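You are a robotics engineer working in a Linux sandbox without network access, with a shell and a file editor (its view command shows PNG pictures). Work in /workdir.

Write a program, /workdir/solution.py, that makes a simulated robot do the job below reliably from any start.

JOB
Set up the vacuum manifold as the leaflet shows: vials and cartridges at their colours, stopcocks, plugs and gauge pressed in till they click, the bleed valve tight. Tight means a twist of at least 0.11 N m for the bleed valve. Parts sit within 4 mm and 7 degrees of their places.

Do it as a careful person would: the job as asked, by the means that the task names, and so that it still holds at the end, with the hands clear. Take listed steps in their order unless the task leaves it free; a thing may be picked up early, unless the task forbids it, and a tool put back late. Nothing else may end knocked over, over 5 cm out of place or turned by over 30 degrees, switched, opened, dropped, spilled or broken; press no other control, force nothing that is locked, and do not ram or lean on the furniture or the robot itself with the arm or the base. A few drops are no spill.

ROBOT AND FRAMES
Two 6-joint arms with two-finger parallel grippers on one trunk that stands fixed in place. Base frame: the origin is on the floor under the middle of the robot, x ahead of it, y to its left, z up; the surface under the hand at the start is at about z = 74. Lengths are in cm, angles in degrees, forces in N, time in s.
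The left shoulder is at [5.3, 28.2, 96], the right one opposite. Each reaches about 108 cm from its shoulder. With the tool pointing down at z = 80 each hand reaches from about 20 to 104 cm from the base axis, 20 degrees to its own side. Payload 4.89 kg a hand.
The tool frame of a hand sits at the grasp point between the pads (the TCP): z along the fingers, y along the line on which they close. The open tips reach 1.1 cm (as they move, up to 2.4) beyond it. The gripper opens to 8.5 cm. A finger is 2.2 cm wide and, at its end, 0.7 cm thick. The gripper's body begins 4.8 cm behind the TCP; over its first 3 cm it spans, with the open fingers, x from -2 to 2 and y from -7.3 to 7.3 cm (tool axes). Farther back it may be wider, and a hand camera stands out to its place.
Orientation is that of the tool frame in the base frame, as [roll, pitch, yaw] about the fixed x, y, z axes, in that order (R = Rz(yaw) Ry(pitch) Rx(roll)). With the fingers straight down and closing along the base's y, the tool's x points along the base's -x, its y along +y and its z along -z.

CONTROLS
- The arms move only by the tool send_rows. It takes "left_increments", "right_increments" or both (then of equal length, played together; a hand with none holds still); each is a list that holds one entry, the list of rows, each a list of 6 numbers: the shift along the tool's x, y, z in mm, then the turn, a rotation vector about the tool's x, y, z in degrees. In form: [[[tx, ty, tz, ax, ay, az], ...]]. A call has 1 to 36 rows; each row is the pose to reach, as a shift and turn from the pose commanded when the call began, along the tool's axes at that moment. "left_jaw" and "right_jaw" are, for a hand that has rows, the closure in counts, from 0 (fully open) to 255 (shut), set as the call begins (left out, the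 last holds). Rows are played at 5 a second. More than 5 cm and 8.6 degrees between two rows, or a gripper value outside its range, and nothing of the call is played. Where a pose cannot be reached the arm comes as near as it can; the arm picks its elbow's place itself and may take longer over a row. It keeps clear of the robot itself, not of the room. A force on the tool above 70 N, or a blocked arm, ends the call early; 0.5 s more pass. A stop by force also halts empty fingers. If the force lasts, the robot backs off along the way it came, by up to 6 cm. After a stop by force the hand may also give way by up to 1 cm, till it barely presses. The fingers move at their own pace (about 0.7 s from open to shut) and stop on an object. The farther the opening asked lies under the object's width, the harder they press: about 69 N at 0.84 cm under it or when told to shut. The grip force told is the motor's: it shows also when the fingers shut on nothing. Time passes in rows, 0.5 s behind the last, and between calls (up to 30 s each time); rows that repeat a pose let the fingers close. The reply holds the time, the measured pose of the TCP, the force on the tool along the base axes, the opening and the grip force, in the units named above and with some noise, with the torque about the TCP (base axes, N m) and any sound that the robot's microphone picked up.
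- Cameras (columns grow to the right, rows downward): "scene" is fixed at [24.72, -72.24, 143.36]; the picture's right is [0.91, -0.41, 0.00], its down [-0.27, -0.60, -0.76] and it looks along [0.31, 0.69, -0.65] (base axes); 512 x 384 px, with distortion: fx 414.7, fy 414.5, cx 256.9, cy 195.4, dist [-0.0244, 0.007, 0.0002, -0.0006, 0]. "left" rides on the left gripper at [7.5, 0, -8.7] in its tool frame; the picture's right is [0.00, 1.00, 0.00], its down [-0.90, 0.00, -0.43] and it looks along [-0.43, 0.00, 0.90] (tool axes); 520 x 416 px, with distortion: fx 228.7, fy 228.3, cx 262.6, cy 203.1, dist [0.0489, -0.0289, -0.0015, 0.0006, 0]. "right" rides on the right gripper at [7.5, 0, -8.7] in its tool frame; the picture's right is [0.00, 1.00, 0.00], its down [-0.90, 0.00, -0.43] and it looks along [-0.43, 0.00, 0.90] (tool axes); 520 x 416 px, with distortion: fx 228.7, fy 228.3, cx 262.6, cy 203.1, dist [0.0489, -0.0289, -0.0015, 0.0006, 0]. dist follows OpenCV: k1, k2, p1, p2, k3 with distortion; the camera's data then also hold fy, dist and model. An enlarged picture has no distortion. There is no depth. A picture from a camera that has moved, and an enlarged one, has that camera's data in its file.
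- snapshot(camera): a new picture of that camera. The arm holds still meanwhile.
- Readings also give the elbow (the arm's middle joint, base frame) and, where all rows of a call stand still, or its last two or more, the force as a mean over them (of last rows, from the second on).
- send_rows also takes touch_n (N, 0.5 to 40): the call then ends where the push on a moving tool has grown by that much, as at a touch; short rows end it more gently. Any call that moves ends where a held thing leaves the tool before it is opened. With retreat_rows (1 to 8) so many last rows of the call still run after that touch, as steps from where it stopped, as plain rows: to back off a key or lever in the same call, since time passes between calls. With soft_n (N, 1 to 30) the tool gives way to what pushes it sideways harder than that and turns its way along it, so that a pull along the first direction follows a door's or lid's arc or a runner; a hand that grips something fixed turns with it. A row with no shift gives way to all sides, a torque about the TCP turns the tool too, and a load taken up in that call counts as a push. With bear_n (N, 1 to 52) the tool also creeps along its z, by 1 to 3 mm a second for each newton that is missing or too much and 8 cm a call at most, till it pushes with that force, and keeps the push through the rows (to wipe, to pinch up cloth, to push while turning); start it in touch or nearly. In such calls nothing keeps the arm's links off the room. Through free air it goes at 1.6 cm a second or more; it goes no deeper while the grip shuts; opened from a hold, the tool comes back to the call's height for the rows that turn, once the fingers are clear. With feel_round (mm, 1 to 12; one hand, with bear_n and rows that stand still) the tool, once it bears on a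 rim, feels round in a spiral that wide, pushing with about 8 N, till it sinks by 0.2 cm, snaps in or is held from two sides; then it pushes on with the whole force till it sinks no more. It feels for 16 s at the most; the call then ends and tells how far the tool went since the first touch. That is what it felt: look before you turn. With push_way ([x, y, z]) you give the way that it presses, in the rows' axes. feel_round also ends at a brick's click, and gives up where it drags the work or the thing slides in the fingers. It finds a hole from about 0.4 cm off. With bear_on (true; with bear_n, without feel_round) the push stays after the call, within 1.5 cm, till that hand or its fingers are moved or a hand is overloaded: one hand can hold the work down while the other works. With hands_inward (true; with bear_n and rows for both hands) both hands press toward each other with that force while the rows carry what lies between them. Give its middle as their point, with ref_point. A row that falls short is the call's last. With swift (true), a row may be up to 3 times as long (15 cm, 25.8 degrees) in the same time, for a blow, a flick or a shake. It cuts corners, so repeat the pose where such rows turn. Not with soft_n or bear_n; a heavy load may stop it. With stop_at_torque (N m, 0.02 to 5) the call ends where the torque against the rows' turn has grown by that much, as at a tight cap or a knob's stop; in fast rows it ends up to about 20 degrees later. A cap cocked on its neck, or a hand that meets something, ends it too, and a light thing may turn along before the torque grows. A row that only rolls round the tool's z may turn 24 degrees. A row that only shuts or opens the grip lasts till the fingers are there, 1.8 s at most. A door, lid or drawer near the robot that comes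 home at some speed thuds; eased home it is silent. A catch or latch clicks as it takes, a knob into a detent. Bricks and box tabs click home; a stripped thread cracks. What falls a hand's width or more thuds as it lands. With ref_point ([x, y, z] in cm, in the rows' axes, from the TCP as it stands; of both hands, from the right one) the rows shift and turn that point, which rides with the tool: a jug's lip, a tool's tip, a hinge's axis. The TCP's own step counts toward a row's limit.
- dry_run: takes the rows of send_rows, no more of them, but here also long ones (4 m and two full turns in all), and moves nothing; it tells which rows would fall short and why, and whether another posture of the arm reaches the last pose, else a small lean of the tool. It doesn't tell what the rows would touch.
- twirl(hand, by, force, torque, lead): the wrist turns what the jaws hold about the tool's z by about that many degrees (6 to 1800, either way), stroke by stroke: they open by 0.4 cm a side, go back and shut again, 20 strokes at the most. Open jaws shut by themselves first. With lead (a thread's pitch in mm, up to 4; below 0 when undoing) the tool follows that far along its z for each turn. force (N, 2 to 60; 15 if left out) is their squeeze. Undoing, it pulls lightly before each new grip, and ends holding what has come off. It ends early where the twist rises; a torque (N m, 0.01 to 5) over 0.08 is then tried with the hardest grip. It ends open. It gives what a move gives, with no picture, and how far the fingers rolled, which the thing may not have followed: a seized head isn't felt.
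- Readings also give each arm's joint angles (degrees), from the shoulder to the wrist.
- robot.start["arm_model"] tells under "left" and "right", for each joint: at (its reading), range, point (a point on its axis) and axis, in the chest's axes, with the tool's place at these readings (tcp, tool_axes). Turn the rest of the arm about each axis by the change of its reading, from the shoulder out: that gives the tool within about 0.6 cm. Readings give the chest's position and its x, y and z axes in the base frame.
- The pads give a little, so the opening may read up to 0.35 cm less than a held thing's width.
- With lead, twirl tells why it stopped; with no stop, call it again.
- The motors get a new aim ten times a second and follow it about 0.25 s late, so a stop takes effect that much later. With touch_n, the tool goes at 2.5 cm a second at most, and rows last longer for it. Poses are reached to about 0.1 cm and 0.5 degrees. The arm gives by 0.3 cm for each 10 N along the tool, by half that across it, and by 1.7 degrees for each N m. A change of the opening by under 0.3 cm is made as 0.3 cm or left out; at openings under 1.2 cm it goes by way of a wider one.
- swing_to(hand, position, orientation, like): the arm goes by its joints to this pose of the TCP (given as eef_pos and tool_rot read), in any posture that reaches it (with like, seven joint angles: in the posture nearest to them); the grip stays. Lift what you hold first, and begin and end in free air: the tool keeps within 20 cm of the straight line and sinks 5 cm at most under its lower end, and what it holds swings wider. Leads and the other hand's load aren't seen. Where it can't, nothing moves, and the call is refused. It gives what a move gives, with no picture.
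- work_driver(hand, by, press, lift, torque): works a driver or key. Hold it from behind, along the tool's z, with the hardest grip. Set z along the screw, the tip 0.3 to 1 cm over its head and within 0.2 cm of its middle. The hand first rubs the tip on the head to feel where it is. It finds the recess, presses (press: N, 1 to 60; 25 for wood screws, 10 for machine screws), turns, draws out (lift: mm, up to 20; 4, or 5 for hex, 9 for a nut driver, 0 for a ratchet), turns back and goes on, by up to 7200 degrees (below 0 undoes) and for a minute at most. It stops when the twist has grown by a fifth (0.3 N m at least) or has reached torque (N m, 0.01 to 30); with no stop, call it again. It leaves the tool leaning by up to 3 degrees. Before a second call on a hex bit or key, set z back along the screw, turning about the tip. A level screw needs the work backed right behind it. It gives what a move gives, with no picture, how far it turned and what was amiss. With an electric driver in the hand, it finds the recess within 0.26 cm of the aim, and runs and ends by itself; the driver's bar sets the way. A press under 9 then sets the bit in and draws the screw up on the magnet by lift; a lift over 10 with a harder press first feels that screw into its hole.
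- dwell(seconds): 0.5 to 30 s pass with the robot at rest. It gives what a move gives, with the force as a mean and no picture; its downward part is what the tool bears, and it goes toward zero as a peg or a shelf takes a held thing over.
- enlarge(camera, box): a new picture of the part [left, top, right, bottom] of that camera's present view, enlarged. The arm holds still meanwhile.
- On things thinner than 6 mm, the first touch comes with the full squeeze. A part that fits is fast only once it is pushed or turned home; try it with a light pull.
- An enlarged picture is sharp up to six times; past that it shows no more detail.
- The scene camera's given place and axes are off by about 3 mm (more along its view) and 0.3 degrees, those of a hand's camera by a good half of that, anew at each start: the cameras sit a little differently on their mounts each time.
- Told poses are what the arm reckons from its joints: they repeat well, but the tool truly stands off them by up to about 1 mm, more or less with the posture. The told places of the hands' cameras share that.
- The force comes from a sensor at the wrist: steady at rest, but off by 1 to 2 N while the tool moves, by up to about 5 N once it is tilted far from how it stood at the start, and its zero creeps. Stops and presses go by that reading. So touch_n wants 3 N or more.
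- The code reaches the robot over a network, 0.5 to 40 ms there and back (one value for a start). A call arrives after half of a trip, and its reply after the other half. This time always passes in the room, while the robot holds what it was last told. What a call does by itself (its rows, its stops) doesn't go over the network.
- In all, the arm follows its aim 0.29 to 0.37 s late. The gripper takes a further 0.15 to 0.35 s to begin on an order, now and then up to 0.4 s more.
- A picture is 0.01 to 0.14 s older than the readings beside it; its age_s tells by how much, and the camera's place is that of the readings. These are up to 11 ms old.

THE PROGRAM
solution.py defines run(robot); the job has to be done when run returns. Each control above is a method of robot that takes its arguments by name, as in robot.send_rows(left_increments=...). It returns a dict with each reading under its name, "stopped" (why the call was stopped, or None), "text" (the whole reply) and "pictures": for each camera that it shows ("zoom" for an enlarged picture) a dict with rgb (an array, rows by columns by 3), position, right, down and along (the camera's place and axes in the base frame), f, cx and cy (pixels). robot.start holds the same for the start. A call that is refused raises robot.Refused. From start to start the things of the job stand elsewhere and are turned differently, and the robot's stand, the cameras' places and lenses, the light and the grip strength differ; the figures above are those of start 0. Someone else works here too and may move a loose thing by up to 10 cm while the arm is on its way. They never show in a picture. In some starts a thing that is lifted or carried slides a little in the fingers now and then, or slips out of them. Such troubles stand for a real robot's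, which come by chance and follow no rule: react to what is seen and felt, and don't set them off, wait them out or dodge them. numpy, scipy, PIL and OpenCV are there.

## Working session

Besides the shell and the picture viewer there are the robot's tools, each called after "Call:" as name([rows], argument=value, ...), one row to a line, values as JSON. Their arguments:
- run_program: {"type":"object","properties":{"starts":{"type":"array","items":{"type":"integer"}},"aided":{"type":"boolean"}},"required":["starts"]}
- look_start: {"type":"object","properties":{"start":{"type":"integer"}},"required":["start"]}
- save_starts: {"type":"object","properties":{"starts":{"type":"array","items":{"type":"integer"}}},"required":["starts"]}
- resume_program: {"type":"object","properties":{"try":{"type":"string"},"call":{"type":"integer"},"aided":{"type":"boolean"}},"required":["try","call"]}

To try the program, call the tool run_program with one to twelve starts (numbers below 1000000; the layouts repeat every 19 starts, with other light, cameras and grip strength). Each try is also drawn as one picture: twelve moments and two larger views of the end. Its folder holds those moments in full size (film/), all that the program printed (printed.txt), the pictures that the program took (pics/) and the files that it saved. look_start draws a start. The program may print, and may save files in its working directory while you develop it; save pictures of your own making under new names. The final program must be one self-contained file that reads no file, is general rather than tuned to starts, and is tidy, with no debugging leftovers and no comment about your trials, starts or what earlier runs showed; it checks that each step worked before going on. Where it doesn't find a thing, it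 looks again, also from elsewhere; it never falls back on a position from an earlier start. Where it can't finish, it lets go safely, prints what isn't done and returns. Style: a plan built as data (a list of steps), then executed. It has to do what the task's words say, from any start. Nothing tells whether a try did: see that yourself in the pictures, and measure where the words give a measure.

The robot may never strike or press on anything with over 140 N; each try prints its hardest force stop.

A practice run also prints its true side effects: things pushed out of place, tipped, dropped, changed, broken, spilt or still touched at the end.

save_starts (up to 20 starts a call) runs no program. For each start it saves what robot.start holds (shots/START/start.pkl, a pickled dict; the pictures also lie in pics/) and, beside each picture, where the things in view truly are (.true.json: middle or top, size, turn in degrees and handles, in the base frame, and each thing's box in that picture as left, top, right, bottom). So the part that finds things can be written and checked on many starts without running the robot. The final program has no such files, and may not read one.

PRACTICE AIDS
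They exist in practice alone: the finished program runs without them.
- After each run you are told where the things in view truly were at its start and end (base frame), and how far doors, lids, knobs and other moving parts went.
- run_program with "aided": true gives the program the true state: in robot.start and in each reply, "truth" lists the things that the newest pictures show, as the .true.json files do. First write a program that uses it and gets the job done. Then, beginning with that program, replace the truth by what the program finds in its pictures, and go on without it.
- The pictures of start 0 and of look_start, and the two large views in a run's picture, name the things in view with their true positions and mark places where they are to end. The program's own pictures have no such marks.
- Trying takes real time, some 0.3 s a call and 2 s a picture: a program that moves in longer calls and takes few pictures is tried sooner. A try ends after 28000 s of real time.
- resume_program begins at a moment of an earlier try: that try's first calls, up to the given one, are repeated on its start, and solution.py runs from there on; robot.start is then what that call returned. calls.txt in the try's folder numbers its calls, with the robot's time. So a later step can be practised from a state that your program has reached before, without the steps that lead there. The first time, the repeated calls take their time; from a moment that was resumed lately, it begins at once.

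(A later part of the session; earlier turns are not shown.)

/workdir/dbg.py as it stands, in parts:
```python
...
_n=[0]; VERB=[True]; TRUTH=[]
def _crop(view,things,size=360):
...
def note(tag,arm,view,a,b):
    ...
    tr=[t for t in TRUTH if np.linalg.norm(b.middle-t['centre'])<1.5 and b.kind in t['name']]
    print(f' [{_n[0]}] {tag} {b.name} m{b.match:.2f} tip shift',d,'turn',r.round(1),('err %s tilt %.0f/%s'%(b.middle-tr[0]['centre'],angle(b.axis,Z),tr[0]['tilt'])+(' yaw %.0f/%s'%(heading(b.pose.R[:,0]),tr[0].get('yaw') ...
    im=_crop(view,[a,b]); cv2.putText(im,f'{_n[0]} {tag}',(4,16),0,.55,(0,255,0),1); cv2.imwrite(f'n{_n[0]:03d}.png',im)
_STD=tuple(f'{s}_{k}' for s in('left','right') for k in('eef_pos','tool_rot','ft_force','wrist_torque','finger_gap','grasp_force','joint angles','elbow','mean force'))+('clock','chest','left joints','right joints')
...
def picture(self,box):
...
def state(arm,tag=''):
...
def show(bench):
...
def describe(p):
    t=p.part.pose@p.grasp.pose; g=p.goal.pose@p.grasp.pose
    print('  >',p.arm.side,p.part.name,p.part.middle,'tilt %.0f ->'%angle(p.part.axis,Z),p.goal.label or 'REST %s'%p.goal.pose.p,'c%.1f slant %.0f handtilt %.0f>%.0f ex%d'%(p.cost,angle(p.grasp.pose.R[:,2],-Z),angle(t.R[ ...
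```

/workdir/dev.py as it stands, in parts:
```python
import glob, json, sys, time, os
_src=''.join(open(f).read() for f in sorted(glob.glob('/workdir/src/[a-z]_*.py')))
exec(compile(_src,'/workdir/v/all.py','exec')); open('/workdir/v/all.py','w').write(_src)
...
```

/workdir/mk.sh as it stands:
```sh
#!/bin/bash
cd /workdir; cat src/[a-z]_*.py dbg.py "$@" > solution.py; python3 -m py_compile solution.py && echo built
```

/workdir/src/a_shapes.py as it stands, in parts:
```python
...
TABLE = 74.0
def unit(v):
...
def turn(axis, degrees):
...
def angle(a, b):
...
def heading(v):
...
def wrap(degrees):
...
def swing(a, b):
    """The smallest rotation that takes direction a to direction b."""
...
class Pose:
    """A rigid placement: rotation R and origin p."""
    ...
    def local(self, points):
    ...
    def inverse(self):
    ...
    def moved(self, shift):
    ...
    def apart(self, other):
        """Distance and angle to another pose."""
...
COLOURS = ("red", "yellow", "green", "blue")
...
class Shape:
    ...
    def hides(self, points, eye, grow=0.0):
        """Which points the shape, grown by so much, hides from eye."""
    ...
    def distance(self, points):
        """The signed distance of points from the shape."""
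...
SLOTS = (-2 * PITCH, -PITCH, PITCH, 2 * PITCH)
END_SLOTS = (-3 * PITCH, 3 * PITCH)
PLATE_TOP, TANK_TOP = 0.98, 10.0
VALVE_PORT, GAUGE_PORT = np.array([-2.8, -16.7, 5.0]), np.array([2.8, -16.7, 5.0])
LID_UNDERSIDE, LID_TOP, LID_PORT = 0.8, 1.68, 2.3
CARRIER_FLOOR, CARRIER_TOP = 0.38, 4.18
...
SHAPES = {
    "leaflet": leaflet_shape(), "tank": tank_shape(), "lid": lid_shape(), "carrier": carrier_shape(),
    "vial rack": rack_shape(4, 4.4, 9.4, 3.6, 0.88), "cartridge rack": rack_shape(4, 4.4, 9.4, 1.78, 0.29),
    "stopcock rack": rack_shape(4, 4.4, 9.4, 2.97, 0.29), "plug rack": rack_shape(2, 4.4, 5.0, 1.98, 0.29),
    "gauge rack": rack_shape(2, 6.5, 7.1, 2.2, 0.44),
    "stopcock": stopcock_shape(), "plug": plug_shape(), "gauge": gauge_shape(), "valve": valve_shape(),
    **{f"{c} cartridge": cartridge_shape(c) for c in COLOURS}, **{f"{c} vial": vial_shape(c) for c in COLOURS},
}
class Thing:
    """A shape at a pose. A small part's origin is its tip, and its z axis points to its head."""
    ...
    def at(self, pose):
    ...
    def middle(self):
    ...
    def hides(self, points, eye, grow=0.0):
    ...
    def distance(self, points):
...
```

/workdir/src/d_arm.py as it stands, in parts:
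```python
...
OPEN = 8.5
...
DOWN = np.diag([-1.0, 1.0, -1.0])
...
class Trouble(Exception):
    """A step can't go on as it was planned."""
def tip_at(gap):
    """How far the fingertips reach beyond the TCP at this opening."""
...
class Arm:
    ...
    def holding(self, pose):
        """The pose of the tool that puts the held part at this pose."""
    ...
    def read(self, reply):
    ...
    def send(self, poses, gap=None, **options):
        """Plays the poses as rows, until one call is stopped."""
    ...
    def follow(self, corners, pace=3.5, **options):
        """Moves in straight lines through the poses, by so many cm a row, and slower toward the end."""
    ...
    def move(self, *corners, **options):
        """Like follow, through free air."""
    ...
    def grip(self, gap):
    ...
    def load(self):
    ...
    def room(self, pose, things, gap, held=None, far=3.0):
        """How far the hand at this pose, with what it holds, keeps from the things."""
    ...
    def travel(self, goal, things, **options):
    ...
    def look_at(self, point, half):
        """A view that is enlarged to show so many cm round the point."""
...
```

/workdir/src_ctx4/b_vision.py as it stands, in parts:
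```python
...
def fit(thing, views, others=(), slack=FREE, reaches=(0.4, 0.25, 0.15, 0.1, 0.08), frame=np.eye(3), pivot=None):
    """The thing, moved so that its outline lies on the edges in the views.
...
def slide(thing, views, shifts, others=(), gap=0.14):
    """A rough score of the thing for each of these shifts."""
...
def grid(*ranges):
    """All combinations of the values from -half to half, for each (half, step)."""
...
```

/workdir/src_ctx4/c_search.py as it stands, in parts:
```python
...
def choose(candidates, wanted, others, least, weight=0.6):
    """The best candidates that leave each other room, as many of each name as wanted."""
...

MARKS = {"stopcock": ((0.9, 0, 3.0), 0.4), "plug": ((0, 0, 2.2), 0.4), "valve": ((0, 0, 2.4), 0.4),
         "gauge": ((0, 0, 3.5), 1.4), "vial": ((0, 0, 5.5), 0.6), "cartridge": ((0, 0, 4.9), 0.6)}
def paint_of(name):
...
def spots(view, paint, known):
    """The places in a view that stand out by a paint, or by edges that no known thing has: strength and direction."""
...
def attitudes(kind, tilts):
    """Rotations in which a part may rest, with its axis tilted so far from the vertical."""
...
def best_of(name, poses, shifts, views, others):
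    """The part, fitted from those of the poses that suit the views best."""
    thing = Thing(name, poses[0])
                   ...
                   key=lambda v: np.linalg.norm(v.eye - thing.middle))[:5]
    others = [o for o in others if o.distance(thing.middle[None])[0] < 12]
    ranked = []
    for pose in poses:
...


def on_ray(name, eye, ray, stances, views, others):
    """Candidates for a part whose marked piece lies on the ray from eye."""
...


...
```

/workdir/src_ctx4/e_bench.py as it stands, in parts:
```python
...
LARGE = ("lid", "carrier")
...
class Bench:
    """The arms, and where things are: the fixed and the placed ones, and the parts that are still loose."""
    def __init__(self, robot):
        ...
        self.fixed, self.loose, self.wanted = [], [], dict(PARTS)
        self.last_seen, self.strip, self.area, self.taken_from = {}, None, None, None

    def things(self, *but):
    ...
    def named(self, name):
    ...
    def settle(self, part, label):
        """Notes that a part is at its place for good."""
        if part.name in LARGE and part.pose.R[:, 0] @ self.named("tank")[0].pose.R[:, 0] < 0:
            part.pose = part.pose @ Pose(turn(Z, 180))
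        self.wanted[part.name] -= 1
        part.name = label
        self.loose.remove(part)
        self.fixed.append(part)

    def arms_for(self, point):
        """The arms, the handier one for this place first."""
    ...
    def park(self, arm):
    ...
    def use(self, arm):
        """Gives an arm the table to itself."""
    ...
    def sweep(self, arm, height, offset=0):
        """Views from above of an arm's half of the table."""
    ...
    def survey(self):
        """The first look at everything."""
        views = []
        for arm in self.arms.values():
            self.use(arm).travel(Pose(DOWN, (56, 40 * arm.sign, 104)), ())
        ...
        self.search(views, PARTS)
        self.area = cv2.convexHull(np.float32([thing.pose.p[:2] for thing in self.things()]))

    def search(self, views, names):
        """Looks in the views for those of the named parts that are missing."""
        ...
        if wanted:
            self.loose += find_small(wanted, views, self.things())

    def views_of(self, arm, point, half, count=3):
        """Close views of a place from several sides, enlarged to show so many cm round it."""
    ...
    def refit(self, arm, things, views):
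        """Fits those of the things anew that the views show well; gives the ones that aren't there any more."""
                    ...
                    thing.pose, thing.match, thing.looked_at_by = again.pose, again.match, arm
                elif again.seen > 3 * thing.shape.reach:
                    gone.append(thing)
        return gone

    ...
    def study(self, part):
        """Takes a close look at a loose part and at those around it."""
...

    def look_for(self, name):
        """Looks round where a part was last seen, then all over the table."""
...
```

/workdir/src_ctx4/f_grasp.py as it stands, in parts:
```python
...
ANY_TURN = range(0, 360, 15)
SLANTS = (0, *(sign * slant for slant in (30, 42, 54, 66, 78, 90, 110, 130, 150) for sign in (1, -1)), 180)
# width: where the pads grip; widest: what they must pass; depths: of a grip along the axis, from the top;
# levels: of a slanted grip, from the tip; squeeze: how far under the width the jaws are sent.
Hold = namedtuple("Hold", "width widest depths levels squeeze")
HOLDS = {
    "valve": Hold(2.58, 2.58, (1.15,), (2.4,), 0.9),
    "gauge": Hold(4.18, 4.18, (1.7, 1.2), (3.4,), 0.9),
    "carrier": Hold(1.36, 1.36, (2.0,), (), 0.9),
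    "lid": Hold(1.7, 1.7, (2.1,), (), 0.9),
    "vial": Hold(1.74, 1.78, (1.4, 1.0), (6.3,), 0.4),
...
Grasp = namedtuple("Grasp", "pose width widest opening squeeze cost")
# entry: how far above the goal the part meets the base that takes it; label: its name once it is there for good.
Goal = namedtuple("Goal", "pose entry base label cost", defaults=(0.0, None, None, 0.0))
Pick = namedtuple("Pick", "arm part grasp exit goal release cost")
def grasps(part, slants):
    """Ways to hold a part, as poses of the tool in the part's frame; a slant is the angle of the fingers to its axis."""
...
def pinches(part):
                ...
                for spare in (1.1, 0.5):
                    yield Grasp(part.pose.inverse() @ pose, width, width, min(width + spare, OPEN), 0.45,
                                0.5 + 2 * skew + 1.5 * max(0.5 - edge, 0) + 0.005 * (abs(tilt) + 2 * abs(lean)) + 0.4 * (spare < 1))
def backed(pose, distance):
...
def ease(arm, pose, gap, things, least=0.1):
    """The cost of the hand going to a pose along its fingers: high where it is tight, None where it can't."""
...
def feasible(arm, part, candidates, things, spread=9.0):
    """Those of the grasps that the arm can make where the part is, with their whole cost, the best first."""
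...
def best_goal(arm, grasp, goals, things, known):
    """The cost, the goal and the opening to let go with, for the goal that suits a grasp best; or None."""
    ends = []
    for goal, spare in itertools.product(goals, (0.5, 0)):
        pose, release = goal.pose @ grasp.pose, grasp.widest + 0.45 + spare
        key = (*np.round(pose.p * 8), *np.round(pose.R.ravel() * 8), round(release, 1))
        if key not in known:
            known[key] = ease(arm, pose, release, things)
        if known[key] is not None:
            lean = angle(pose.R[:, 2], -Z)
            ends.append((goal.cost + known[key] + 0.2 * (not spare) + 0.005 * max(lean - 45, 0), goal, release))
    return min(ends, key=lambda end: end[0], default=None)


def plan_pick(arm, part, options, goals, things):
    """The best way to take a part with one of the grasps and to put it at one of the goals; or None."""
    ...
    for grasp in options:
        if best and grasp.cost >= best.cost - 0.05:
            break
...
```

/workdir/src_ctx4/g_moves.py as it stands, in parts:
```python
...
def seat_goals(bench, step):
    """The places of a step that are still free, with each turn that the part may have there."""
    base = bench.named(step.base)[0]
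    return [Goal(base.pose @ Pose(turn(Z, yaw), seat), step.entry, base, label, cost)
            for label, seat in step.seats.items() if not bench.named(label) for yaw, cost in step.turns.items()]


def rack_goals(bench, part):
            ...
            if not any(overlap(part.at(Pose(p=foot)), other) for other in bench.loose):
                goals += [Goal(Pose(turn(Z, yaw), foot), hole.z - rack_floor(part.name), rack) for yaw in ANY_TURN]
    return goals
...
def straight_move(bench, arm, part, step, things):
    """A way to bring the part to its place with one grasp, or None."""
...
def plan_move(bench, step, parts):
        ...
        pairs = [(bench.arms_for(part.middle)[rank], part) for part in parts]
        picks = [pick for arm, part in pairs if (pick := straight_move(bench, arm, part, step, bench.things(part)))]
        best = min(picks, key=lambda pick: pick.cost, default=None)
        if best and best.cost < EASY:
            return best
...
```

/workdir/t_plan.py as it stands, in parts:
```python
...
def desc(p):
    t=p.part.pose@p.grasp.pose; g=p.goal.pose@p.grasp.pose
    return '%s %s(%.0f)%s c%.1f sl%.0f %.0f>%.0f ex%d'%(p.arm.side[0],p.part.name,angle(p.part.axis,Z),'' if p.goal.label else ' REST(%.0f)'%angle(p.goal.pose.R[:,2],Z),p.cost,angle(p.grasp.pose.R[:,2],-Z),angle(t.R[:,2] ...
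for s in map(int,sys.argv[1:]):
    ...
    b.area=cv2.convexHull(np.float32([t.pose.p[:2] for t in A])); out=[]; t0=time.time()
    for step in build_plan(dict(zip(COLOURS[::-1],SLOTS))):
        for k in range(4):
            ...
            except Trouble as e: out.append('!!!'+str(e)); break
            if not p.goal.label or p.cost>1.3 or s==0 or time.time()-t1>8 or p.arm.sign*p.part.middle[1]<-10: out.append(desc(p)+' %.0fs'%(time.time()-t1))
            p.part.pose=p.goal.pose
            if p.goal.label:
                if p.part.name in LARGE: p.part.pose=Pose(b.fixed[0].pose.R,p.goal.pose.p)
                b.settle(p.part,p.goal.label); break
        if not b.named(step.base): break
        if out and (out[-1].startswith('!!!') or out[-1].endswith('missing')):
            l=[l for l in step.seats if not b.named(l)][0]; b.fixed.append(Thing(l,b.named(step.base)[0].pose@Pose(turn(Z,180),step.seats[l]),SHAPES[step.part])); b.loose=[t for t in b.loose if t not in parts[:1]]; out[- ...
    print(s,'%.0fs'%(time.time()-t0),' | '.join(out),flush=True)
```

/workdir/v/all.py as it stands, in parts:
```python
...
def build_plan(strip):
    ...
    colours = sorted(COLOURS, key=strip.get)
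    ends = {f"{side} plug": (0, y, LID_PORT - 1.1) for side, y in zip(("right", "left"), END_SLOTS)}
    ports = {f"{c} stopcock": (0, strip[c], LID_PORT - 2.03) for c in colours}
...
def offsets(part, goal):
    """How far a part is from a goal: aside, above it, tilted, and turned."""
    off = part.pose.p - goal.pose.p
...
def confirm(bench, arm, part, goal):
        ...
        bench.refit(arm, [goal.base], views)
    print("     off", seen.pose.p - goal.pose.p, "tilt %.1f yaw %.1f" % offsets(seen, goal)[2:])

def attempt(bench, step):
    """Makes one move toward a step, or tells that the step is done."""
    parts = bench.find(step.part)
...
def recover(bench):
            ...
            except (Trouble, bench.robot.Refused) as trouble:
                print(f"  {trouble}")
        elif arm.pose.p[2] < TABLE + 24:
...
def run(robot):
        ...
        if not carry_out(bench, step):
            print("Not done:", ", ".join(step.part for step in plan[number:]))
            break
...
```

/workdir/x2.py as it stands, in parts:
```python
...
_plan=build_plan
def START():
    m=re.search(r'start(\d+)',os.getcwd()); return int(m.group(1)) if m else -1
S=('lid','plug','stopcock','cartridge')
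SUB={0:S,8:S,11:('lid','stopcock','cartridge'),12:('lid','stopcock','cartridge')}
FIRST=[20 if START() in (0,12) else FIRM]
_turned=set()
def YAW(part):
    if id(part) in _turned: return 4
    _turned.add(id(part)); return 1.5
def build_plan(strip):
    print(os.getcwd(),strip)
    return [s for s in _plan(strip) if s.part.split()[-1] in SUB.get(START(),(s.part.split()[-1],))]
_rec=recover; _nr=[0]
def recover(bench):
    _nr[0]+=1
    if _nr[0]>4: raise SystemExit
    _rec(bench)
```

```bash
cd /workdir && python3 - <<'E'
def sub(f,a,b):
    s=open('src/'+f).read(); assert s.count(a)==1,(f,a,s.count(a)); open('src/'+f,'w').write(s.replace(a,b))
def tail(f,mark,new):
    s=open('src/'+f).read(); assert s.count(mark)==1,(f,mark); open('src/'+f,'w').write(s[:s.index(mark)]+new)
tail('c_search.py','def on_ray(','''def on_ray(name, eye, ray, floor, stances, views, others):
    """Candidates for a part over the floor whose marked piece lies on the ray from eye."""
    kind = name.split()[-1]
    mark, wide = MARKS[kind]
    poses = []
    for tilts, lift in stances:
        for R in attitudes(kind, tilts):
            height = floor + lift + (R @ mark)[2] - (SHAPES[name].hull @ R[2]).min()
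            poses.append(Pose(R, eye + ray * (height - eye[2]) / ray[2] - R @ mark))
    shifts = grid((wide, 0.2), (wide, 0.2), (0.5, 0.5)) @ np.array([X, Y, ray / ray[2]])
    return best_of(name, poses, shifts, views, others)


def floor_on(eye, ray, things):
    """The height at which a ray ends on the lid or on the table; None if one of the things is in the way."""
    floor = TABLE
    for lid in things:
        top = lid.pose(Z * LID_TOP)[2]
        if lid.name == "lid" and lid.distance((eye + ray * (top - eye[2]) / ray[2])[None])[0] < 0.2:
            floor = top
    end = (eye + ray * (floor + 0.4 - eye[2]) / ray[2])[None]
    return None if any(thing.hides(end, eye, 0.3)[0] for thing in things) else floor


def standing(name, foot, rise, views, others):
    """Candidates for a part that stands in a hole, with its tip at the foot or up to so much above it."""
    poses = [Pose(R, foot + Z * rise / 2) for R in attitudes(name.split()[-1], (0,))]
    return best_of(name, poses, grid((0.15, 0.15), (0.15, 0.15), (rise / 2, 0.2)), views, others)


def rack_of(name):
    return name.split()[-1].replace("valve", "gauge") + " rack"


def rack_floor(name):
    """How high above the table the tip of a part is that stands in its rack."""
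    return {"valve": 1.0, "gauge": 0.65, "vial": 0.5}.get(name.split()[-1], 0.75)


USUAL = (((0, 90, 180), 0.4),)
UNUSUAL = (((30, 55, 72, 108, 125, 155), 0.4), ((0, 72, 90, 108), 1.8), ((90,), 3.2))


def find_small(wanted, views, others, holes=()):
    """Finds small parts: in their racks, in the other holes given, or however they rest; wanted says how many of each."""
    holes = [*holes, *[(name, rack.pose([*hole.at, 0.45]), 0.4) for name in wanted for rack in others
                       if rack.name == rack_of(name) for hole in rack.shape.holes]]
    candidates = [thing for name, foot, rise in holes if name in wanted for thing in standing(name, foot, rise, views, others)]
    found = choose(candidates, wanted, others, 0.45, 1.2)

    def missing():
        return {name: count - sum(t.name == name for t in found) for name, count in wanted.items()}

    solid = [o for o in others if o.kind != "rack"]
    for paint in dict.fromkeys(paint_of(name) for name in wanted):
        rays = sorted(((strength, view.eye, ray) for view in views for strength, ray in spots(view, paint, [*others, *found])),
                      key=lambda r: -r[0])
        for stances, patience in ((USUAL, 12), (UNUSUAL, 4)):
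            for _, eye, ray in rays:
                names = [name for name, count in missing().items() if count and paint_of(name) == paint]
                if names and patience and (floor := floor_on(eye, ray, solid + found)):
                    new = [t for name in names for t in on_ray(name, eye, ray, floor, stances, views, [*others, *found])]
                    sure = choose(new, missing(), [*others, *found], 0.62, 2.0)[:1]
                    found, candidates, patience = found + sure, candidates + new, patience - (not sure)
    return found + choose(candidates, missing(), [*others, *found], 0.42)
''')
sub('c_search.py','''    others = [o for o in others if o.distance(thing.middle[None])[0] < 12]
''','''    others = [o for o in others if o.distance(thing.middle[None])[0] < 12]
''')
# bench
sub('e_bench.py','''        self.last_seen, self.strip, self.area, self.taken_from = {}, None, None, None
''','''        self.placed, self.last_seen, self.holes = {}, {}, []
        self.strip = self.area = self.taken_from = None
''')
sub('e_bench.py','''        """Notes that a part is at its place for good."""
''','''        """Notes that a part is at its place."""
''')
sub('e_bench.py','''        part.name = label
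        self.loose.remove(part)
        self.fixed.append(part)
''','''        self.placed[label] = part
        self.loose.remove(part)
        self.fixed.append(part)

    def doubt(self, label):
        """Counts a placed part as loose again, so that it is looked at anew."""
        if part := self.placed.pop(label, None):
            self.wanted[part.name] += 1
            part.looked_at_by = None
            self.fixed.remove(part)
            self.loose.append(part)
''')
sub('e_bench.py','find_small(wanted, views, self.things())','find_small(wanted, views, self.things(), self.holes)')
sub('e_bench.py','''                elif again.seen > 3 * thing.shape.reach:
''','''                elif again.seen > 3 * thing.shape.reach and not thing.fast:
''')
tail('e_bench.py','    def look_for(','''    def look_round(self):
        """Looks for the parts that have gone, round where they were last seen."""
        while self.last_seen:
            name, place = self.last_seen.popitem()
            if name in self.missing():
                arm = self.use(self.arms_for(place)[0])
                self.search(self.views_of(arm, np.r_[place[:2], TABLE + 3], 19, 5), [name])

    def look_everywhere(self, name):
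        for height, offset in ((30, 6), (24, -5)):
            for arm in self.arms_for(self.fixed[0].middle):
                if not any(thing.name == name for thing in self.loose):
                    self.search(self.sweep(self.use(arm), height, offset), [name])

    def find(self, name):
        """The loose parts of a name, after a close look at each."""
        for _ in range(9):
            self.look_round()
            self.look_everywhere(name)
            parts = [thing for thing in self.loose if thing.name == name]
            unsure = [part for part in parts if not part.looked_at_by]
            if not unsure:
                break
            self.study(unsure[0])
        if unsure or not parts:
            raise Trouble(f"no {name} is found")
        return parts
''')
# grasp
f='f_grasp.py'
sub(f,'''squeeze: how far under the width the jaws are sent.''','''squeeze: how far under the width the jaws are sent.''')
s=open('src/'+f).read().replace(', 0.9),',', OPEN),'); open('src/'+f,'w').write(s)
sub(f,'''# entry: how far above the goal the part meets the base that takes it; label: its name once it is there for good.
Goal = namedtuple("Goal", "pose entry base label cost", defaults=(0.0, None, None, 0.0))''','''# entry: how far above the goal the part meets the base that takes it; final: whether it is to stay there.
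Goal = namedtuple("Goal", "pose entry base final cost", defaults=(0.0, None, False, 0.0))''')
sub(f,'min(width + spare, OPEN), 0.45,','min(width + spare, OPEN), HOLDS[part.kind].squeeze,')
sub(f,'''    ends = []
    for goal, spare in itertools.product(goals, (0.5, 0)):
        pose, release = goal.pose @ grasp.pose, grasp.widest + 0.45 + spare
        key = (*np.round(pose.p * 8), *np.round(pose.R.ravel() * 8), round(release, 1))
        if key not in known:
            known[key] = ease(arm, pose, release, things)
        if known[key] is not None:
            lean = angle(pose.R[:, 2], -Z)
            ends.append((goal.cost + known[key] + 0.2 * (not spare) + 0.005 * max(lean - 45, 0), goal, release))
    return min(ends, key=lambda end: end[0], default=None)
''','''    best = None
    goals = sorted(goals, key=lambda goal: goal.cost - 0.01 * np.trace(DOWN @ goal.pose.R @ grasp.pose.R))
    for goal, spare in itertools.product(goals, (0.5, 0)):
        pose, release = goal.pose @ grasp.pose, grasp.widest + 0.45 + spare
        cost = goal.cost + 0.2 * (not spare) + 0.005 * max(angle(pose.R[:, 2], -Z) - 45, 0)
        if best and cost + 0.12 > best[0]:
            continue
        key = (*np.round(pose.p * 8), *np.round(pose.R.ravel() * 8), round(release, 1))
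        if key not in known:
            known[key] = ease(arm, pose, release, things)
        if known[key] is not None and (not best or cost + known[key] < best[0]):
            best = cost + known[key], goal, release
    return best
''')
sub(f,'grasp.cost >= best.cost - 0.05','grasp.cost >= best.cost - 0.12')
# moves
f='g_moves.py'
sub(f,'''    """The places of a step that are still free, with each turn that the part may have there."""
    base = bench.named(step.base)[0]
    return [Goal(base.pose @ Pose(turn(Z, yaw), seat), step.entry, base, label, cost)
            for label, seat in step.seats.items() if not bench.named(label) for yaw, cost in step.turns.items()]
''','''    """The place of a step, with each turn that the part may have there; the one that it should have comes first."""
    base = bench.named(step.base)[0]
    return sorted((Goal(base.pose @ Pose(turn(Z, yaw), step.seat), step.entry, base, True, cost)
                   for yaw, cost in step.turns.items()), key=lambda goal: goal.cost)
''')
sub(f,'''hole.z - rack_floor(part.name), rack) for yaw in ANY_TURN]''','''hole.z - rack_floor(part.name), rack, cost=1.0) for yaw in ANY_TURN]''')
sub(f,'''        picks = [pick for arm, part in pairs if (pick := straight_move(bench, arm, part, step, bench.things(part)))]
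        best = min(picks, key=lambda pick: pick.cost, default=None)
''','''        picks = []
        for arm, part in sorted(pairs, key=lambda pair: -pair[1].axis[2]):
            if all(pick.cost > 0.6 for pick in picks) and (pick := straight_move(bench, arm, part, step, bench.things(part))):
                picks.append(pick)
        best = min(picks, key=lambda pick: pick.cost, default=None)
''')
E
cat > src/h_skills.py <<'E'


# ------------------------------------------------------------------ skills

TIGHT, FIRM = 0.11, 52
PROBES = [np.zeros(3)] + [turn(Z, yaw) @ X * radius for radius, step in ((0.24, 60), (0.45, 40)) for yaw in range(0, 360, step)]


def proud(arm, pose):
    """How far the held part stands above this pose."""
    return arm.part.pose.p[2] - pose.p[2]


def check_hold(arm):
    """Measures how the held part sits in the fingers, where it may have slid or tipped."""
    held = arm.part
    view = arm.look_at(held.middle, min(held.shape.reach * 1.2, 9))
    view.blocks.pop()
    across = arm.pose.R[:, 1]
    frame = np.c_[unit(np.cross(across, held.axis)), across, held.axis]
    pivot = Z * held.pose.local(arm.pose(1.6 * Z))[2]

    def fitted(thing, loose):
        slack = (0.07 * loose, 0.05, 0.25 * loose, 0.4, 2.5 * loose, 4 * loose)
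        return fit(thing, [view], (), slack, (0.3, 0.2, 0.12, 0.08, 0.05, 0.04), frame, pivot)

    found = fitted(held, 1)
    if found.match < 0.6:
        shifts = grid((0.6, 0.1), (0, 1), (1.4, 0.1)) @ frame.T
        tipped = [held.at(held.pose.turned(turn(across, tip), held.pose(pivot))) for tip in range(-24, 25, 4)]
        scores = np.array([slide(thing, [view], shifts, gap=0.08) for thing in tipped])
        tip, shift = np.unravel_index(scores.argmax(), scores.shape)
        slid = fitted(held.at(tipped[tip].pose.moved(shifts[shift])), 2)
        note("slid?", arm, view, found, slid)
        if slid.match > max(found.match + 0.2, 0.65) and slid.match * slid.seen > 1.3 * found.match * found.seen:
            found = slid
    note("hold", arm, view, held, found)
    if found.match > 0.4:
        arm.held = found.at(arm.pose.inverse() @ found.pose)


def last_look(bench, arm, part):
    """Makes sure that a part is still there, and corrects its place across the line of sight."""
    view = arm.look_at(part.middle, min(part.shape.reach + 1.5, 9))
    near, far = (fit(part, [view], bench.things(part), (0.3, 0.3, 0.05, 0.5, 0.5, 1.5), (*first, 0.15, 0.1, 0.06),
                     swing(Z, view.eye - part.middle)) for first in ((0.2,), (0.5, 0.3)))
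    again = far if far.match > near.match + 0.15 else near
    note("last", arm, view, part, again)
    if again.match < 0.35:
        raise Trouble(f"the {part.name} is no longer where it was")
    part.pose = again.pose


def close_on(bench, arm, part, grasp):
    """Grips a part."""
    arm.travel(backed(part.pose @ grasp.pose, 5), bench.things(), gap=grasp.opening)
    arm.tried.append(part.pose @ grasp.pose)
    last_look(bench, arm, part)
    pose = part.pose @ grasp.pose
    arm.move(backed(pose, 3), pace=1.5)
    arm.follow([pose], pace=0.3, touch_n=8)
    if arm.pose.apart(pose)[0] > 0.4:
        raise Trouble(f"the fingers met something on their way to the {part.name}")
    arm.grip(max(grasp.width - grasp.squeeze, 0))
    state(arm, "grip")
    if arm.squeeze < 8 or not -0.55 < arm.gap - grasp.width < 0.5:
        raise Trouble(f"the fingers missed the {part.name}")


def take(bench, pick):
    arm, part = pick.arm, pick.part
    close_on(bench, arm, part, pick.grasp)
    bench.loose.remove(part)
    bench.taken_from = part.pose.moved(pick.exit[-1] * [1, 1, 0])
    held = arm.pose.inverse() @ part.pose
    arm.held = part.at(held.moved(Y * (pick.grasp.pose.inverse().p - held.p)))
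    arm.move(*[arm.pose.moved(shift) for shift in pick.exit], pace=1.0)


def withdraw(arm, opening):
    arm.grip(opening)
    arm.move(backed(arm.pose, 1.5), backed(arm.pose, 4), pace=1.0)


def let_go(bench, arm, opening, fast=False):
    """Opens the fingers and draws them back; gives the part as it was left."""
    part, arm.held = arm.part, None
    part.fast = fast
    bench.loose.append(part)
    withdraw(arm, opening)
    return part


def hover(bench, arm, goal):
    """Carries the held part over its goal; gives the pose that it is to have, as the camera sees both from there."""
    arm.travel(arm.holding(goal.pose.moved(Z * (goal.entry + 2.2))), bench.things())
    check_hold(arm)
    pose, part = goal.pose, arm.part
    if goal.base and part.name not in LARGE:
        view = arm.look_at(pose(Z * goal.entry), 9)
        base = fit(goal.base, [view], bench.things(goal.base), (0.15, 0.15, 0.06, 0.1, 0.1, 0.4), (0.3, 0.2, 0.12, 0.08, 0.06))
        note("aim", arm, view, goal.base, base)
        if base.match > 0.4:
            pose = base.pose @ goal.base.pose.inverse() @ pose
    if not (goal.final and part.kind in ("stopcock", *LARGE)):
        pose = Pose(swing(part.axis, pose.R[:, 2]) @ part.pose.R, pose.p)
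    if goal.final and arm.room(arm.holding(pose), bench.things(), arm.gap) < -0.05:
        raise Trouble(f"the {part.name} has slid too far in the fingers")
    arm.move(arm.holding(pose.moved(Z * (goal.entry + 1.8))), pace=1.0)
    arm.tare, arm.clicked = arm.force, False
    return pose


def touch_down(arm, pose):
    """Goes over a pose of the tool, and down toward it till something bears."""
    depth = arm.pose.p[2] - pose.p[2]
    if arm.pose.apart(pose.moved(Z * depth))[0] > 0.1:
        arm.move(pose.moved(Z * depth), pace=1.0)
    arm.follow([pose], pace=0.15 if depth < 5 else 0.3, touch_n=4)


def press(arm, most, depth):
    """Pushes straight down, giving way to the sides, till something clicks, bears so much or turns in the fingers."""
    lowest, gap = arm.pose.p[2] - depth, arm.gap
    for _ in range(40):
        if arm.clicked or arm.load[2] > most - 1 or arm.pose.p[2] < lowest or abs(arm.gap - gap) > 0.25:
            break
        arm.lean(min(max(arm.load[2], 0) + 9, most + 3))
    state(arm, "press %d" % _)


def relax(arm):
    """Takes the push and the side forces off what is under the tool."""
    for _ in range(6):
        if np.linalg.norm(arm.load - Z) < 2:
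            break
        arm.lean(1 + 0.15 * max(arm.load[2], 0))
    state(arm, "relax")


def is_caught(arm):
    """Whether something keeps the held part from moving to either side."""
    across = unit(arm.pose.R[:, 1] * [1, 1, 0])
    for way in (across, -across):
        for _ in range(7):
            arm.send([arm.pose.moved(0.12 * way)] * 2)
            if arm.load @ way < -5:
                break
        else:
            return False
        state(arm, "caught %d" % _)
    relax(arm)
    return True


def landings(arm, pose):
    """Lowers the held part till it bears, each time a little beside the last; yields how far it is above the pose."""
    for shift in PROBES:
        touch_down(arm, arm.holding(pose.moved(shift - Z)))
        state(arm, "touch %.2f" % proud(arm, pose))
        yield proud(arm, pose)
        relax(arm)
        arm.move(arm.pose.moved(Z * 0.6), pace=1.0)
    raise Trouble(f"the {arm.held.name} doesn't find its place")


def set_down(bench, arm, goal):
    """Sets the held part down at its goal."""
    pose = hover(bench, arm, goal)
    for height in landings(arm, pose):
        press(arm, 6, height + 1)
        if not goal.entry or proud(arm, pose) < min(goal.entry * 0.6, 1.5):
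            relax(arm)
            return False


def press_in(bench, arm, goal):
    """Presses the held part into its port; tells whether it clicked."""
    pose = hover(bench, arm, goal)
    for height in landings(arm, pose):
        press(arm, 20, goal.entry + 0.7)
        if arm.clicked or proud(arm, pose) < height - 0.12:
            press(arm, FIRM, goal.entry + 0.5 - (height - proud(arm, pose)))
            relax(arm)
            if not (arm.clicked or is_caught(arm)):
                raise Trouble(f"the {arm.held.name} gave way in the fingers")
            return arm.clicked


def tamp(bench, arm, part):
    """Presses on a part that stands in its port with the shut fingertips; tells whether it clicked."""
    top, things = part.pose(Z * part.shape.high[2]), bench.things(part)
    poses = [Pose(turn(Z, yaw) @ DOWN, top + Z * tip_at(0)) for yaw in (0, 45, -45, 90, -90)]
    pose = max(poses, key=lambda pose: arm.room(pose.moved(-Z), things, 0, far=1.0))
    arm.travel(pose.moved(Z * 2), bench.things(), gap=0)
    arm.tare, arm.clicked = arm.force, False
    touch_down(arm, pose.moved(-Z * 0.8))
    state(arm, "tamp")
    press(arm, FIRM + 4, 2.2)
    relax(arm)
    arm.move(arm.pose.moved(Z * 3), pace=1.5)
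    return arm.clicked


def grip_in_place(bench, arm, part, pose):
    """Grips a part from above where it stands, so that it can be turned to this pose; gives the opening to let go with."""
    things = bench.things(part)
    pick = plan_pick(arm, part, feasible(arm, part, grasps(part, (0,)), things), [Goal(pose)], things)
    if not pick:
        raise Trouble(f"there is no way to turn the {part.name}")
    close_on(bench, arm, part, pick.grasp)
    return pick.release


def turn_in_place(bench, arm, part, pose):
    """Turns a part in its port to the heading of this pose."""
    opening = grip_in_place(bench, arm, part, pose)
    way, start = wrap(heading(pose.R[:, 0]) - heading(part.pose.R[:, 0])), arm.pose
    axis = start(Y * (start.local(part.pose(Z * part.shape.high[2])) * [1, 0, 1]).sum() * 0)
    arm.follow([start.turned(turn(Z, way * share), part.pose.p) for share in np.linspace(0, 1, int(abs(way) / 4) + 3)], stop_at_torque=0.4)
    part.pose = part.pose.turned(turn(Z, heading(arm.pose.R @ start.R.T @ X)), part.pose.p)
    state(arm, "turn %.1f %s" % (way, arm.torque))
    withdraw(arm, opening)


def twist(arm, torque):
    """Turns what is between the fingers a little farther, with the hardest grip; tells whether it bears this torque."""
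    if arm.joints[-1] > 120:
        arm.move(arm.pose @ Pose(turn(Z, -45)))
    arm.grip(0)
    reply = arm.send([arm.pose @ Pose(turn(Z, roll)) for roll in range(1, 31)], stop_at_torque=torque)
    state(arm, "twist %s" % arm.torque)
    return bool(reply["stopped"])


def tighten(arm):
    """Turns the valve that is between the fingers in its thread; tells whether it got tight."""
    for _ in range(6):
        reply = arm.read(arm.robot.twirl(hand=arm.side, by=1800, force=25, torque=1.5 * TIGHT, lead=0.8))
        state(arm, "twirl")
        if reply["stopped"] and twist(arm, 1.2 * TIGHT):
            return True
    return False


def screw_in(bench, arm, goal):
    """Sets the held part on its thread and, if it is held from above, screws it in; tells whether it is tight."""
    pose = hover(bench, arm, goal)
    next(landings(arm, pose))
    arm.send([arm.pose] * 5, bear_n=8, feel_round=3, push_way=(-Z @ arm.pose.R).tolist())
    relax(arm)
    if angle(arm.pose.R[:, 2], -Z) > 8:
        return False
    part, arm.held = arm.held, None
    tight = tighten(arm)
    arm.held = part
    return tight
E
sed -i '/^    axis = start(Y/d' src/h_skills.py
cat > src/i_plan.py <<'E'


# ---------------------------------------------------------------- the plan

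# seat: the part's place on the base; entry: how deep it goes in; turns: those it may have about its axis, with their cost;
# slants: of the fingers to its axis; skill: puts the held part at its place;
# finish: does what is still to do there, or tells that nothing is.
Step = namedtuple("Step", "label part base seat entry turns slants skill finish")


def build_plan(strip):
    """The leaflet's steps, for the places that the colours have on the strip. A step that comes again is a check."""
    straight, slanted = (0,), [slant for slant in SLANTS if abs(slant) <= 90]
    any_way, lengthwise = dict.fromkeys(ANY_TURN, 0), {0: 0, 180: 0}
    handle_to_strip = {yaw: 0.15 * (yaw != 180) + 0.001 * abs(yaw - 180) for yaw in ANY_TURN}
    colours = sorted(COLOURS, key=strip.get)
    cartridges = [Step(f"{c} cartridge", f"{c} cartridge", "lid", (0, strip[c], LID_PORT + 1.7), 0.97,
                       any_way, slanted, set_down, rests) for c in colours]
    return [
        Step("bleed valve", "valve", "tank", VALVE_PORT - Z * 0.75, 0.75, any_way, slanted, screw_in, is_tight),
        Step("gauge", "gauge", "tank", GAUGE_PORT - Z * 1.45, 1.45, any_way, slanted, press_in, is_home),
        Step("carrier", "carrier", "tank", Z * PLATE_TOP, TANK_TOP - PLATE_TOP, lengthwise, straight, set_down, rests),
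        *[Step(f"{c} vial", f"{c} vial", "carrier", (0, strip[c], 0.68), CARRIER_TOP - 0.68,
               any_way, straight, set_down, rests) for c in colours],
        Step("lid", "lid", "tank", Z * (TANK_TOP - 0.72), 0.72, lengthwise, straight, set_down, rests),
        *[Step(f"{side} plug", "plug", "lid", (0, y, LID_PORT - 1.1), 1.1,
               any_way, slanted, press_in, is_home) for side, y in zip(("right", "left"), END_SLOTS)],
        *[Step(f"stopcock at {c}", "stopcock", "lid", (0, strip[c], LID_PORT - 2.03), 2.03,
               handle_to_strip, slanted, press_in, is_home) for c in colours],
        *cartridges,
        *cartridges,
    ]


def offsets(part, goal):
    """How far a part is from a goal: aside, above it, tilted, and turned."""
    off = part.pose.p - goal.pose.p
    return np.linalg.norm(off[:2]), off[2], angle(part.axis, Z), abs(wrap(heading(part.pose.R[:, 0]) - heading(goal.pose.R[:, 0])))


def sits_at(step, part, goal):
    """Whether a part rests at its place, or stands in the port there."""
    aside, above, tilt, turned = offsets(part, goal)
    if step.finish is rests:
        return aside < 0.35 and above < 0.35 and tilt < 6 and (part.name not in LARGE or min(turned, 180 - turned) < 3)
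    return part.fast or aside < 0.45 and above < step.entry + 0.1 and tilt < 15


def rests(bench, part, goal):
    return True


def is_tight(bench, part, goal):
    if part.fast and offsets(part, goal)[1] < 0.35:
        return True
    arm = bench.use(part.looked_at_by)
    opening = grip_in_place(bench, arm, part, part.pose)
    part.fast = tighten(arm)
    withdraw(arm, opening)
    confirm(bench, arm, part, goal)
    return False


def is_home(bench, part, goal):
    arm = bench.use(part.looked_at_by)
    if not part.fast:
        part.fast = tamp(bench, arm, part) or offsets(part, goal)[1] < 0.2
    elif part.kind == "stopcock" and offsets(part, goal)[3] > 3.5:
        turn_in_place(bench, arm, part, Pose(goal.pose.R, part.pose.p))
    else:
        return True
    confirm(bench, arm, part, goal)
    return False


def confirm(bench, arm, part, goal):
    """Measures how a part that was let go sits at its goal, and where the lid has got to."""
    part.looked_at_by = None
    views, others = bench.views_of(arm, part.middle, max(part.shape.reach, 7), 2), bench.things(part)
    seated = Pose(swing(part.axis, Z) @ part.pose.R, goal.pose.p)
    fitted = [fit(part.at(pose), views, others, (0.3, 0.3, 0.3, 2, 2, 10)) for pose in (part.pose, seated)]
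    if part.name not in LARGE and (part.kind == "stopcock" or max(thing.match for thing in fitted) < 0.6):
        fitted += standing(part.name, goal.pose.p, 0.4 if part.fast else goal.entry, views, others)
    seen = max(fitted, key=lambda thing: thing.score)
    note("confirm", arm, views[0], part.at(goal.pose), seen)
    if seen.match > 0.45:
        part.pose, part.looked_at_by = seen.pose, arm
    if goal.base.name == "lid":
        bench.refit(arm, [goal.base], views)
    print("     off", seen.pose.p - goal.pose.p, "tilt %.1f yaw %.1f" % offsets(seen, goal)[2:])


def attempt(bench, step):
    """Makes one move toward a step, or tells that the step is done."""
    bench.holes = [(step.part, seat_goals(bench, step)[0].pose.p, step.entry)]
    parts = bench.find(step.part)
    goal = seat_goals(bench, step)[0]
    for part in parts:
        if sits_at(step, part, goal):
            done = step.finish(bench, part, goal)
            if done:
                bench.settle(part, step.label)
            return done
    pick = plan_move(bench, step, parts)
    arm, goal = bench.use(pick.arm), pick.goal
    if goal.base and goal.base.looked_at_by is not arm:
        before = goal.base.pose
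        bench.measure(arm, goal.base, goal.pose.p)
        goal = goal._replace(pose=goal.base.pose @ before.inverse() @ goal.pose)
    describe(pick)
    take(bench, pick)
    fast = (step.skill if goal.final else set_down)(bench, arm, goal)
    part = let_go(bench, arm, pick.release, fast)
    if goal.final:
        confirm(bench, arm, part, goal)
    return False


def carry_back(bench, arm):
    if arm.held:
        relax_up = arm.pose.moved(Z * 3)
        arm.follow([relax_up], pace=0.5, touch_n=10)
        hover(bench, arm, Goal(bench.taken_from, 1.5))


def put_down(bench, arm):
    if arm.held:
        touch_down(arm, arm.pose.moved(Z * (TABLE - 1 - arm.part.pose(arm.held.shape.hull)[:, 2].min())))
        let_go(bench, arm, min(arm.gap + 0.8, OPEN))


def back_off(bench, arm):
    if arm.held:
        arm.dropped, arm.held = arm.part, None
    if arm.squeeze > 5 and arm.gap > 0.25:
        arm.grip(min(arm.gap + 0.8, OPEN))
    if arm.pose.p[2] < TABLE + 26:
        arm.follow([backed(arm.pose, 3), backed(arm.pose, 3).moved(3 * Z)], pace=0.5, touch_n=15)


def recover(bench):
    """Frees the hands after trouble: what is still held is put back where it came from, and all is to be measured anew."""
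    for arm, measure in itertools.product(bench.arms.values(), (carry_back, put_down, back_off)):
        try:
            measure(bench, arm)
        except (Trouble, bench.robot.Refused) as trouble:
            print(f"  {trouble}")
        if arm.dropped:
            bench.last_seen[arm.dropped.name], arm.dropped = arm.dropped.middle, None
    for thing in bench.things():
        thing.looked_at_by = None


def persist(bench, action, *arguments):
    """Repeats an action till it tells that it is done, and recovers from trouble; tells whether it got done."""
    troubles = 0
    for _ in range(16):
        try:
            if action(bench, *arguments):
                return True
        except (Trouble, bench.robot.Refused) as trouble:
            print(f"  {trouble}")
            recover(bench)
            troubles += 1
            if troubles == 6:
                break
    return False


def clear_away(bench):
    for arm in bench.arms.values():
        bench.park(arm)
    return True


def run(robot):
    bench = Bench(robot)
    if not persist(bench, Bench.survey):
        print("Not done: the manifold isn't found, so nothing is set up.")
        return
    plan = build_plan(bench.strip)
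    for step in plan:
        print("Check:" if step.label in bench.placed else "Step:", step.label)
        bench.doubt(step.label)
        if not persist(bench, attempt, step):
            break
    persist(bench, clear_away)
    left = [label for label in dict.fromkeys(step.label for step in plan) if label not in bench.placed]
    print("Not done: " + ", ".join(left) if left else "The manifold is set up.")
E
python3 - <<'E'
def sub(f,a,b):
    s=open('/workdir/src/'+f).read(); assert s.count(a)==1,(f,a,s.count(a)); open('/workdir/src/'+f,'w').write(s.replace(a,b))
sub('i_plan.py','''        relax_up = arm.pose.moved(Z * 3)
        arm.follow([relax_up], pace=0.5, touch_n=10)
''','''        arm.follow([arm.pose.moved(Z * 3)], pace=0.5, touch_n=10)
''')
sub('e_bench.py','''        """The first look at everything."""
        views = []
''','''        """The first look at everything."""
        self.fixed, self.loose, views = [], [], []
''')
sub('e_bench.py','''for thing in self.things()]))
''','''for thing in self.things()]))
        return True
''')
E
```

```text
(no output)
```

```bash
cd /workdir && df -h . | tail -1 && python3 - <<'E'
s=open('dbg.py').read()
s=s.replace("p.goal.label or 'REST %s'%p.goal.pose.p","'SEAT' if p.goal.final else 'REST %s'%p.goal.pose.p")
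s=s.replace("    im=_crop(view,[a,b])","""    pk=lambda t:(t.name,t.pose.R,t.pose.p)
    with open('notes.pkl','ab') as f: pickle.dump(dict(n=_n[0],tag=tag,pic={k:view.picture[k] for k in('f','cx','cy','position')},cam=(view.camera.R,view.camera.p),bal=view.balance,tool=(arm.pose.R,arm.pose.p),gap=arm.gap,a=pk(a),b=pk(b),truth=list(TRUTH),things=[pk(t) for t in BENCH[0].things()]),f)
    im=_crop(view,[a,b])""")
s=s.replace("_n=[0];","import pickle,os,re,time\nBENCH=[]; _bi=Bench.__init__\ndef _init(self,robot): BENCH.append(self); _bi(self,robot)\nBench.__init__=_init\n_n=[0];")
s=s.replace("' yaw %.0f/%s'%(heading(b.pose.R[:,0]),tr[0].get('yaw'))","' yaw %.0f/%.0f'%(heading(b.pose.R[:,0]),wrap(tr[0].get('yaw')-90))")
s+='''
def START():
    m=re.search(r'start(\\d+)',os.getcwd()); return int(m.group(1)) if m else -1
_plan=build_plan; SUB={}
def build_plan(strip):
    print(os.getcwd(),strip); show(BENCH[0])
    return [s for s in _plan(strip) if s.part.split()[-1] in SUB.get(START(),(s.part.split()[-1],))]
_rec=recover; _nr=[0]
def recover(bench):
    _nr[0]+=1; print('!! RECOVER',_nr[0],flush=True)
    if _nr[0]>6: raise SystemExit
    _rec(bench)
_pm=plan_move
def plan_move(*a):
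    t=time.process_time(); p=_pm(*a); t=time.process_time()-t
    if t>5: print('   plan %.0fs'%t)
    return p
'''
open('dbg.py','w').write(s)
s=open('t_plan.py').read()
s=s.replace("p.goal.label else","p.goal.final else").replace("not p.goal.label or","not p.goal.final or").replace("if p.goal.label:","if p.goal.final:").replace("b.settle(p.part,p.goal.label)","b.settle(p.part,step.label)")
s=s.replace("zip(COLOURS[::-1],SLOTS))):","zip(COLOURS[::-1],SLOTS)))[:-4]:").replace("l=[l for l in step.seats if not b.named(l)][0]; b.fixed.append(Thing(l,b.named(step.base)[0].pose@Pose(turn(Z,180),step.seats[l]),SHAPES[step.part]))","b.fixed.append(Thing(step.part,b.named(step.base)[0].pose@Pose(turn(Z,180),step.seat)))")
open('t_plan.py','w').write(s)
E
mkdir -p v/old && cp v/all*.pkl v/old/; export OMP_NUM_THREADS=1; (timeout 560 python3 t_small.py a 0 1 2 3 4 5 6 7 8 9 > v/s1.txt 2>&1 &) ; timeout 560 python3 t_small.py a 10 11 12 13 14 15 16 17 18 > v/s2.txt 2>&1; sleep 10; cat v/s1.txt v/s2.txt | cut -c1-330
```

```text
/dev/vda        252G  2.5G   79G   3% /
0 15+2s 16 gauge d-1.0 m0.61 tilt0 z2.1 s36 | yellow vial d0.0 m0.53 tilt0 z4.2 s16 | blue vial d0.1 m0.49 tilt0 z4.2 s13 | red vial d0.1 m0.51 tilt0 z4.1 s9
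1 8+2s 14 gauge d-1.0 m0.62 tilt5 z2.2 s18 | green vial d0.1 m0.54 tilt0 z4.2 s16 | yellow vial d0.1 m0.53 tilt0 z4.2 s16 | MISS green cartridge [91.1, 21.4, 77.7] tilt 0 | MISS stopcock [70.1, -42.8, 75.1] tilt 90
2 24+2s 16 gauge d-1.0 m0.55 tilt155 z2.7 s23 | stopcock d0.8 m0.46 tilt86 z0.6 s5 | red vial d0.1 m0.53 tilt0 z4.2 s14 | green vial d0.1 m0.45 tilt0 z4.2 s5
3 2+2s 16 gauge d-1.0 m0.56 tilt0 z3.1 s22 | plug d0.8 m0.89 tilt99 z1.5 s6 | blue vial d0.1 m0.51 tilt0 z4.1 s15 | green vial d0.0 m0.54 tilt0 z4.2 s13 | red vial d0.0 m0.48 tilt0 z4.2 s13 | yellow vial d0.1 m0.50 tilt0 z4.2 s10
4 21+1s 16 gauge d-1.0 m0.60 tilt153 z2.9 s20 | green vial d0.1 m0.53 tilt0 z4.2 s16 | yellow vial d0.1 m0.54 tilt0 z4.1 s10
5 7+2s 16 gauge d-1.0 m0.54 tilt0 z2.0 s14 | blue vial d0.1 m0.54 tilt0 z4.2 s17 | green vial d0.1 m0.53 tilt0 z4.3 s11
10 12+2s 16 gauge d-1.0 m0.60 tilt0 z2.0 s29 | yellow vial d0.1 m0.49 tilt0 z4.1 s14 | blue vial d0.1 m0.51 tilt0 z4.1 s10 | red vial d0.1 m0.46 tilt0 z4.1 s5
11 12+1s 16 gauge d-1.0 m0.59 tilt0 z2.2 s33 | green vial d0.1 m0.53 tilt0 z4.2 s12 | red vial d0.1 m0.54 tilt0 z4.3 s11
12 8+1s 15 gauge d-1.0 m0.59 tilt0 z2.1 s16 | green vial d0.0 m0.54 tilt0 z4.2 s14 | yellow vial d0.1 m0.51 tilt0 z4.2 s15 | blue vial d0.0 m0.55 tilt0 z4.2 s14 | red vial d0.1 m0.46 tilt0 z4.2 s5 | MISS red cartridge [90.5, 27.4, 77.7] tilt 0
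13 12+1s 16 valve d-1.0 m0.79 tilt58 z1.1 s13 | gauge d-1.0 m0.59 tilt0 z2.2 s25 | plug d0.5 m0.51 tilt102 z0.7 s4 | yellow vial d0.1 m0.53 tilt0 z4.2 s8
14 5+2s 16 gauge d-1.0 m0.64 tilt91 z1.9 s32 | plug d0.6 m0.71 tilt180 z1.8 s3 | green vial d0.2 m0.54 tilt0 z4.0 s11 | yellow vial d0.2 m0.49 tilt0 z4.0 s9
15 3+1s 16 stopcock d0.5 m0.96 tilt89 z1.1 s11 | gauge d-1.0 m0.62 tilt0 z2.1 s37 | red vial d0.1 m0.54 tilt0 z4.1 s17 | green vial d0.1 m0.51 tilt0 z4.1 s13 | yellow vial d0.1 m0.50 tilt0 z4.2 s6
16 3+2s 16 gauge d-1.0 m0.61 tilt0 z3.0 s37 | green vial d0.1 m0.52 tilt0 z4.2 s14 | yellow vial d0.1 m0.53 tilt0 z4.2 s11 | blue vial d0.1 m0.53 tilt0 z4.1 s6
17 8+2s 16 gauge d-1.0 m0.58 tilt9 z2.1 s16 | red vial d0.2 m0.55 tilt0 z4.2 s17 | yellow vial d0.1 m0.52 tilt0 z4.2 s15
18 3+2s 16 gauge d-1.0 m0.64 tilt0 z2.3 s14 | green vial d0.1 m0.50 tilt0 z4.1 s14
```

```bash
cd /workdir && cat v/s1.txt | tail -n +7 | cut -c1-300; pkill -f t_small; OMP_NUM_THREADS=1 timeout 500 python3 t_plan.py 0 14 | cut -c1-1500; ./mk.sh
```

```text
6 7+1s 16 gauge d-1.0 m0.52 tilt180 z2.2 s13 | green vial d0.1 m0.55 tilt0 z4.1 s17
0 93s r valve(0) c0.1 sl0 0>0 ex1 1s | r gauge(0) c0.1 sl0 0>0 ex1 1s | l carrier(0) c0.1 sl0 0>0 ex1 0s | l blue vial(0) c0.1 sl0 0>0 ex1 0s | l green vial(0) c0.8 sl0 0>0 ex1 1s | l yellow vial(0) c0.5 sl0 0>0 ex1 1s | l red vial(0) c0.7 sl0 0>0 ex1 1s | r lid(0) c0.0 sl0 0>0 ex1 0s | r plug(92) c1.1 sl90 2>90 ex1 9s | r plug(93) REST(90) c1.3 sl93 0>3 ex1 9s | r plug(90) c0.5 sl42 48>42 ex1 2s | r stopcock(91) c1.0 sl42 49>42 ex1 8s | r stopcock(90) c1.4 sl54 36>54 ex1 5s | r stopcock(91) REST(90) c1.5 sl91 0>1 ex1 6s | r stopcock(90) c0.9 sl54 36>54 ex1 5s | r stopcock(91) REST(90) c1.4 sl110 19>20 ex1 32s | r stopcock(90) c1.6 sl42 48>42 ex1 4s | l blue cartridge(0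) c0.1 sl0 0>0 ex1 1s | l green cartridge(88) REST(90) c1.8 sl113 25>23 ex1 1s | r green cartridge(90) c0.5 sl42 48>42 ex1 1s | l yellow cartridge(0) c0.1 sl0 0>0 ex1 2s | l red cartridge(0) c0.1 sl0 0>0 ex1 2s
14 204s !!!there is no way to take the plug. |  | r stopcock(90) REST(90) c1.3 sl90 0>0 ex1 8s | r stopcock(90) REST(90) c1.1 sl90 0>0 ex1 11s | r stopcock(91) REST(90) c1.0 sl110 19>20 ex1 8s | r stopcock(90) c1.5 sl42 48>42 ex1 3s
built
```

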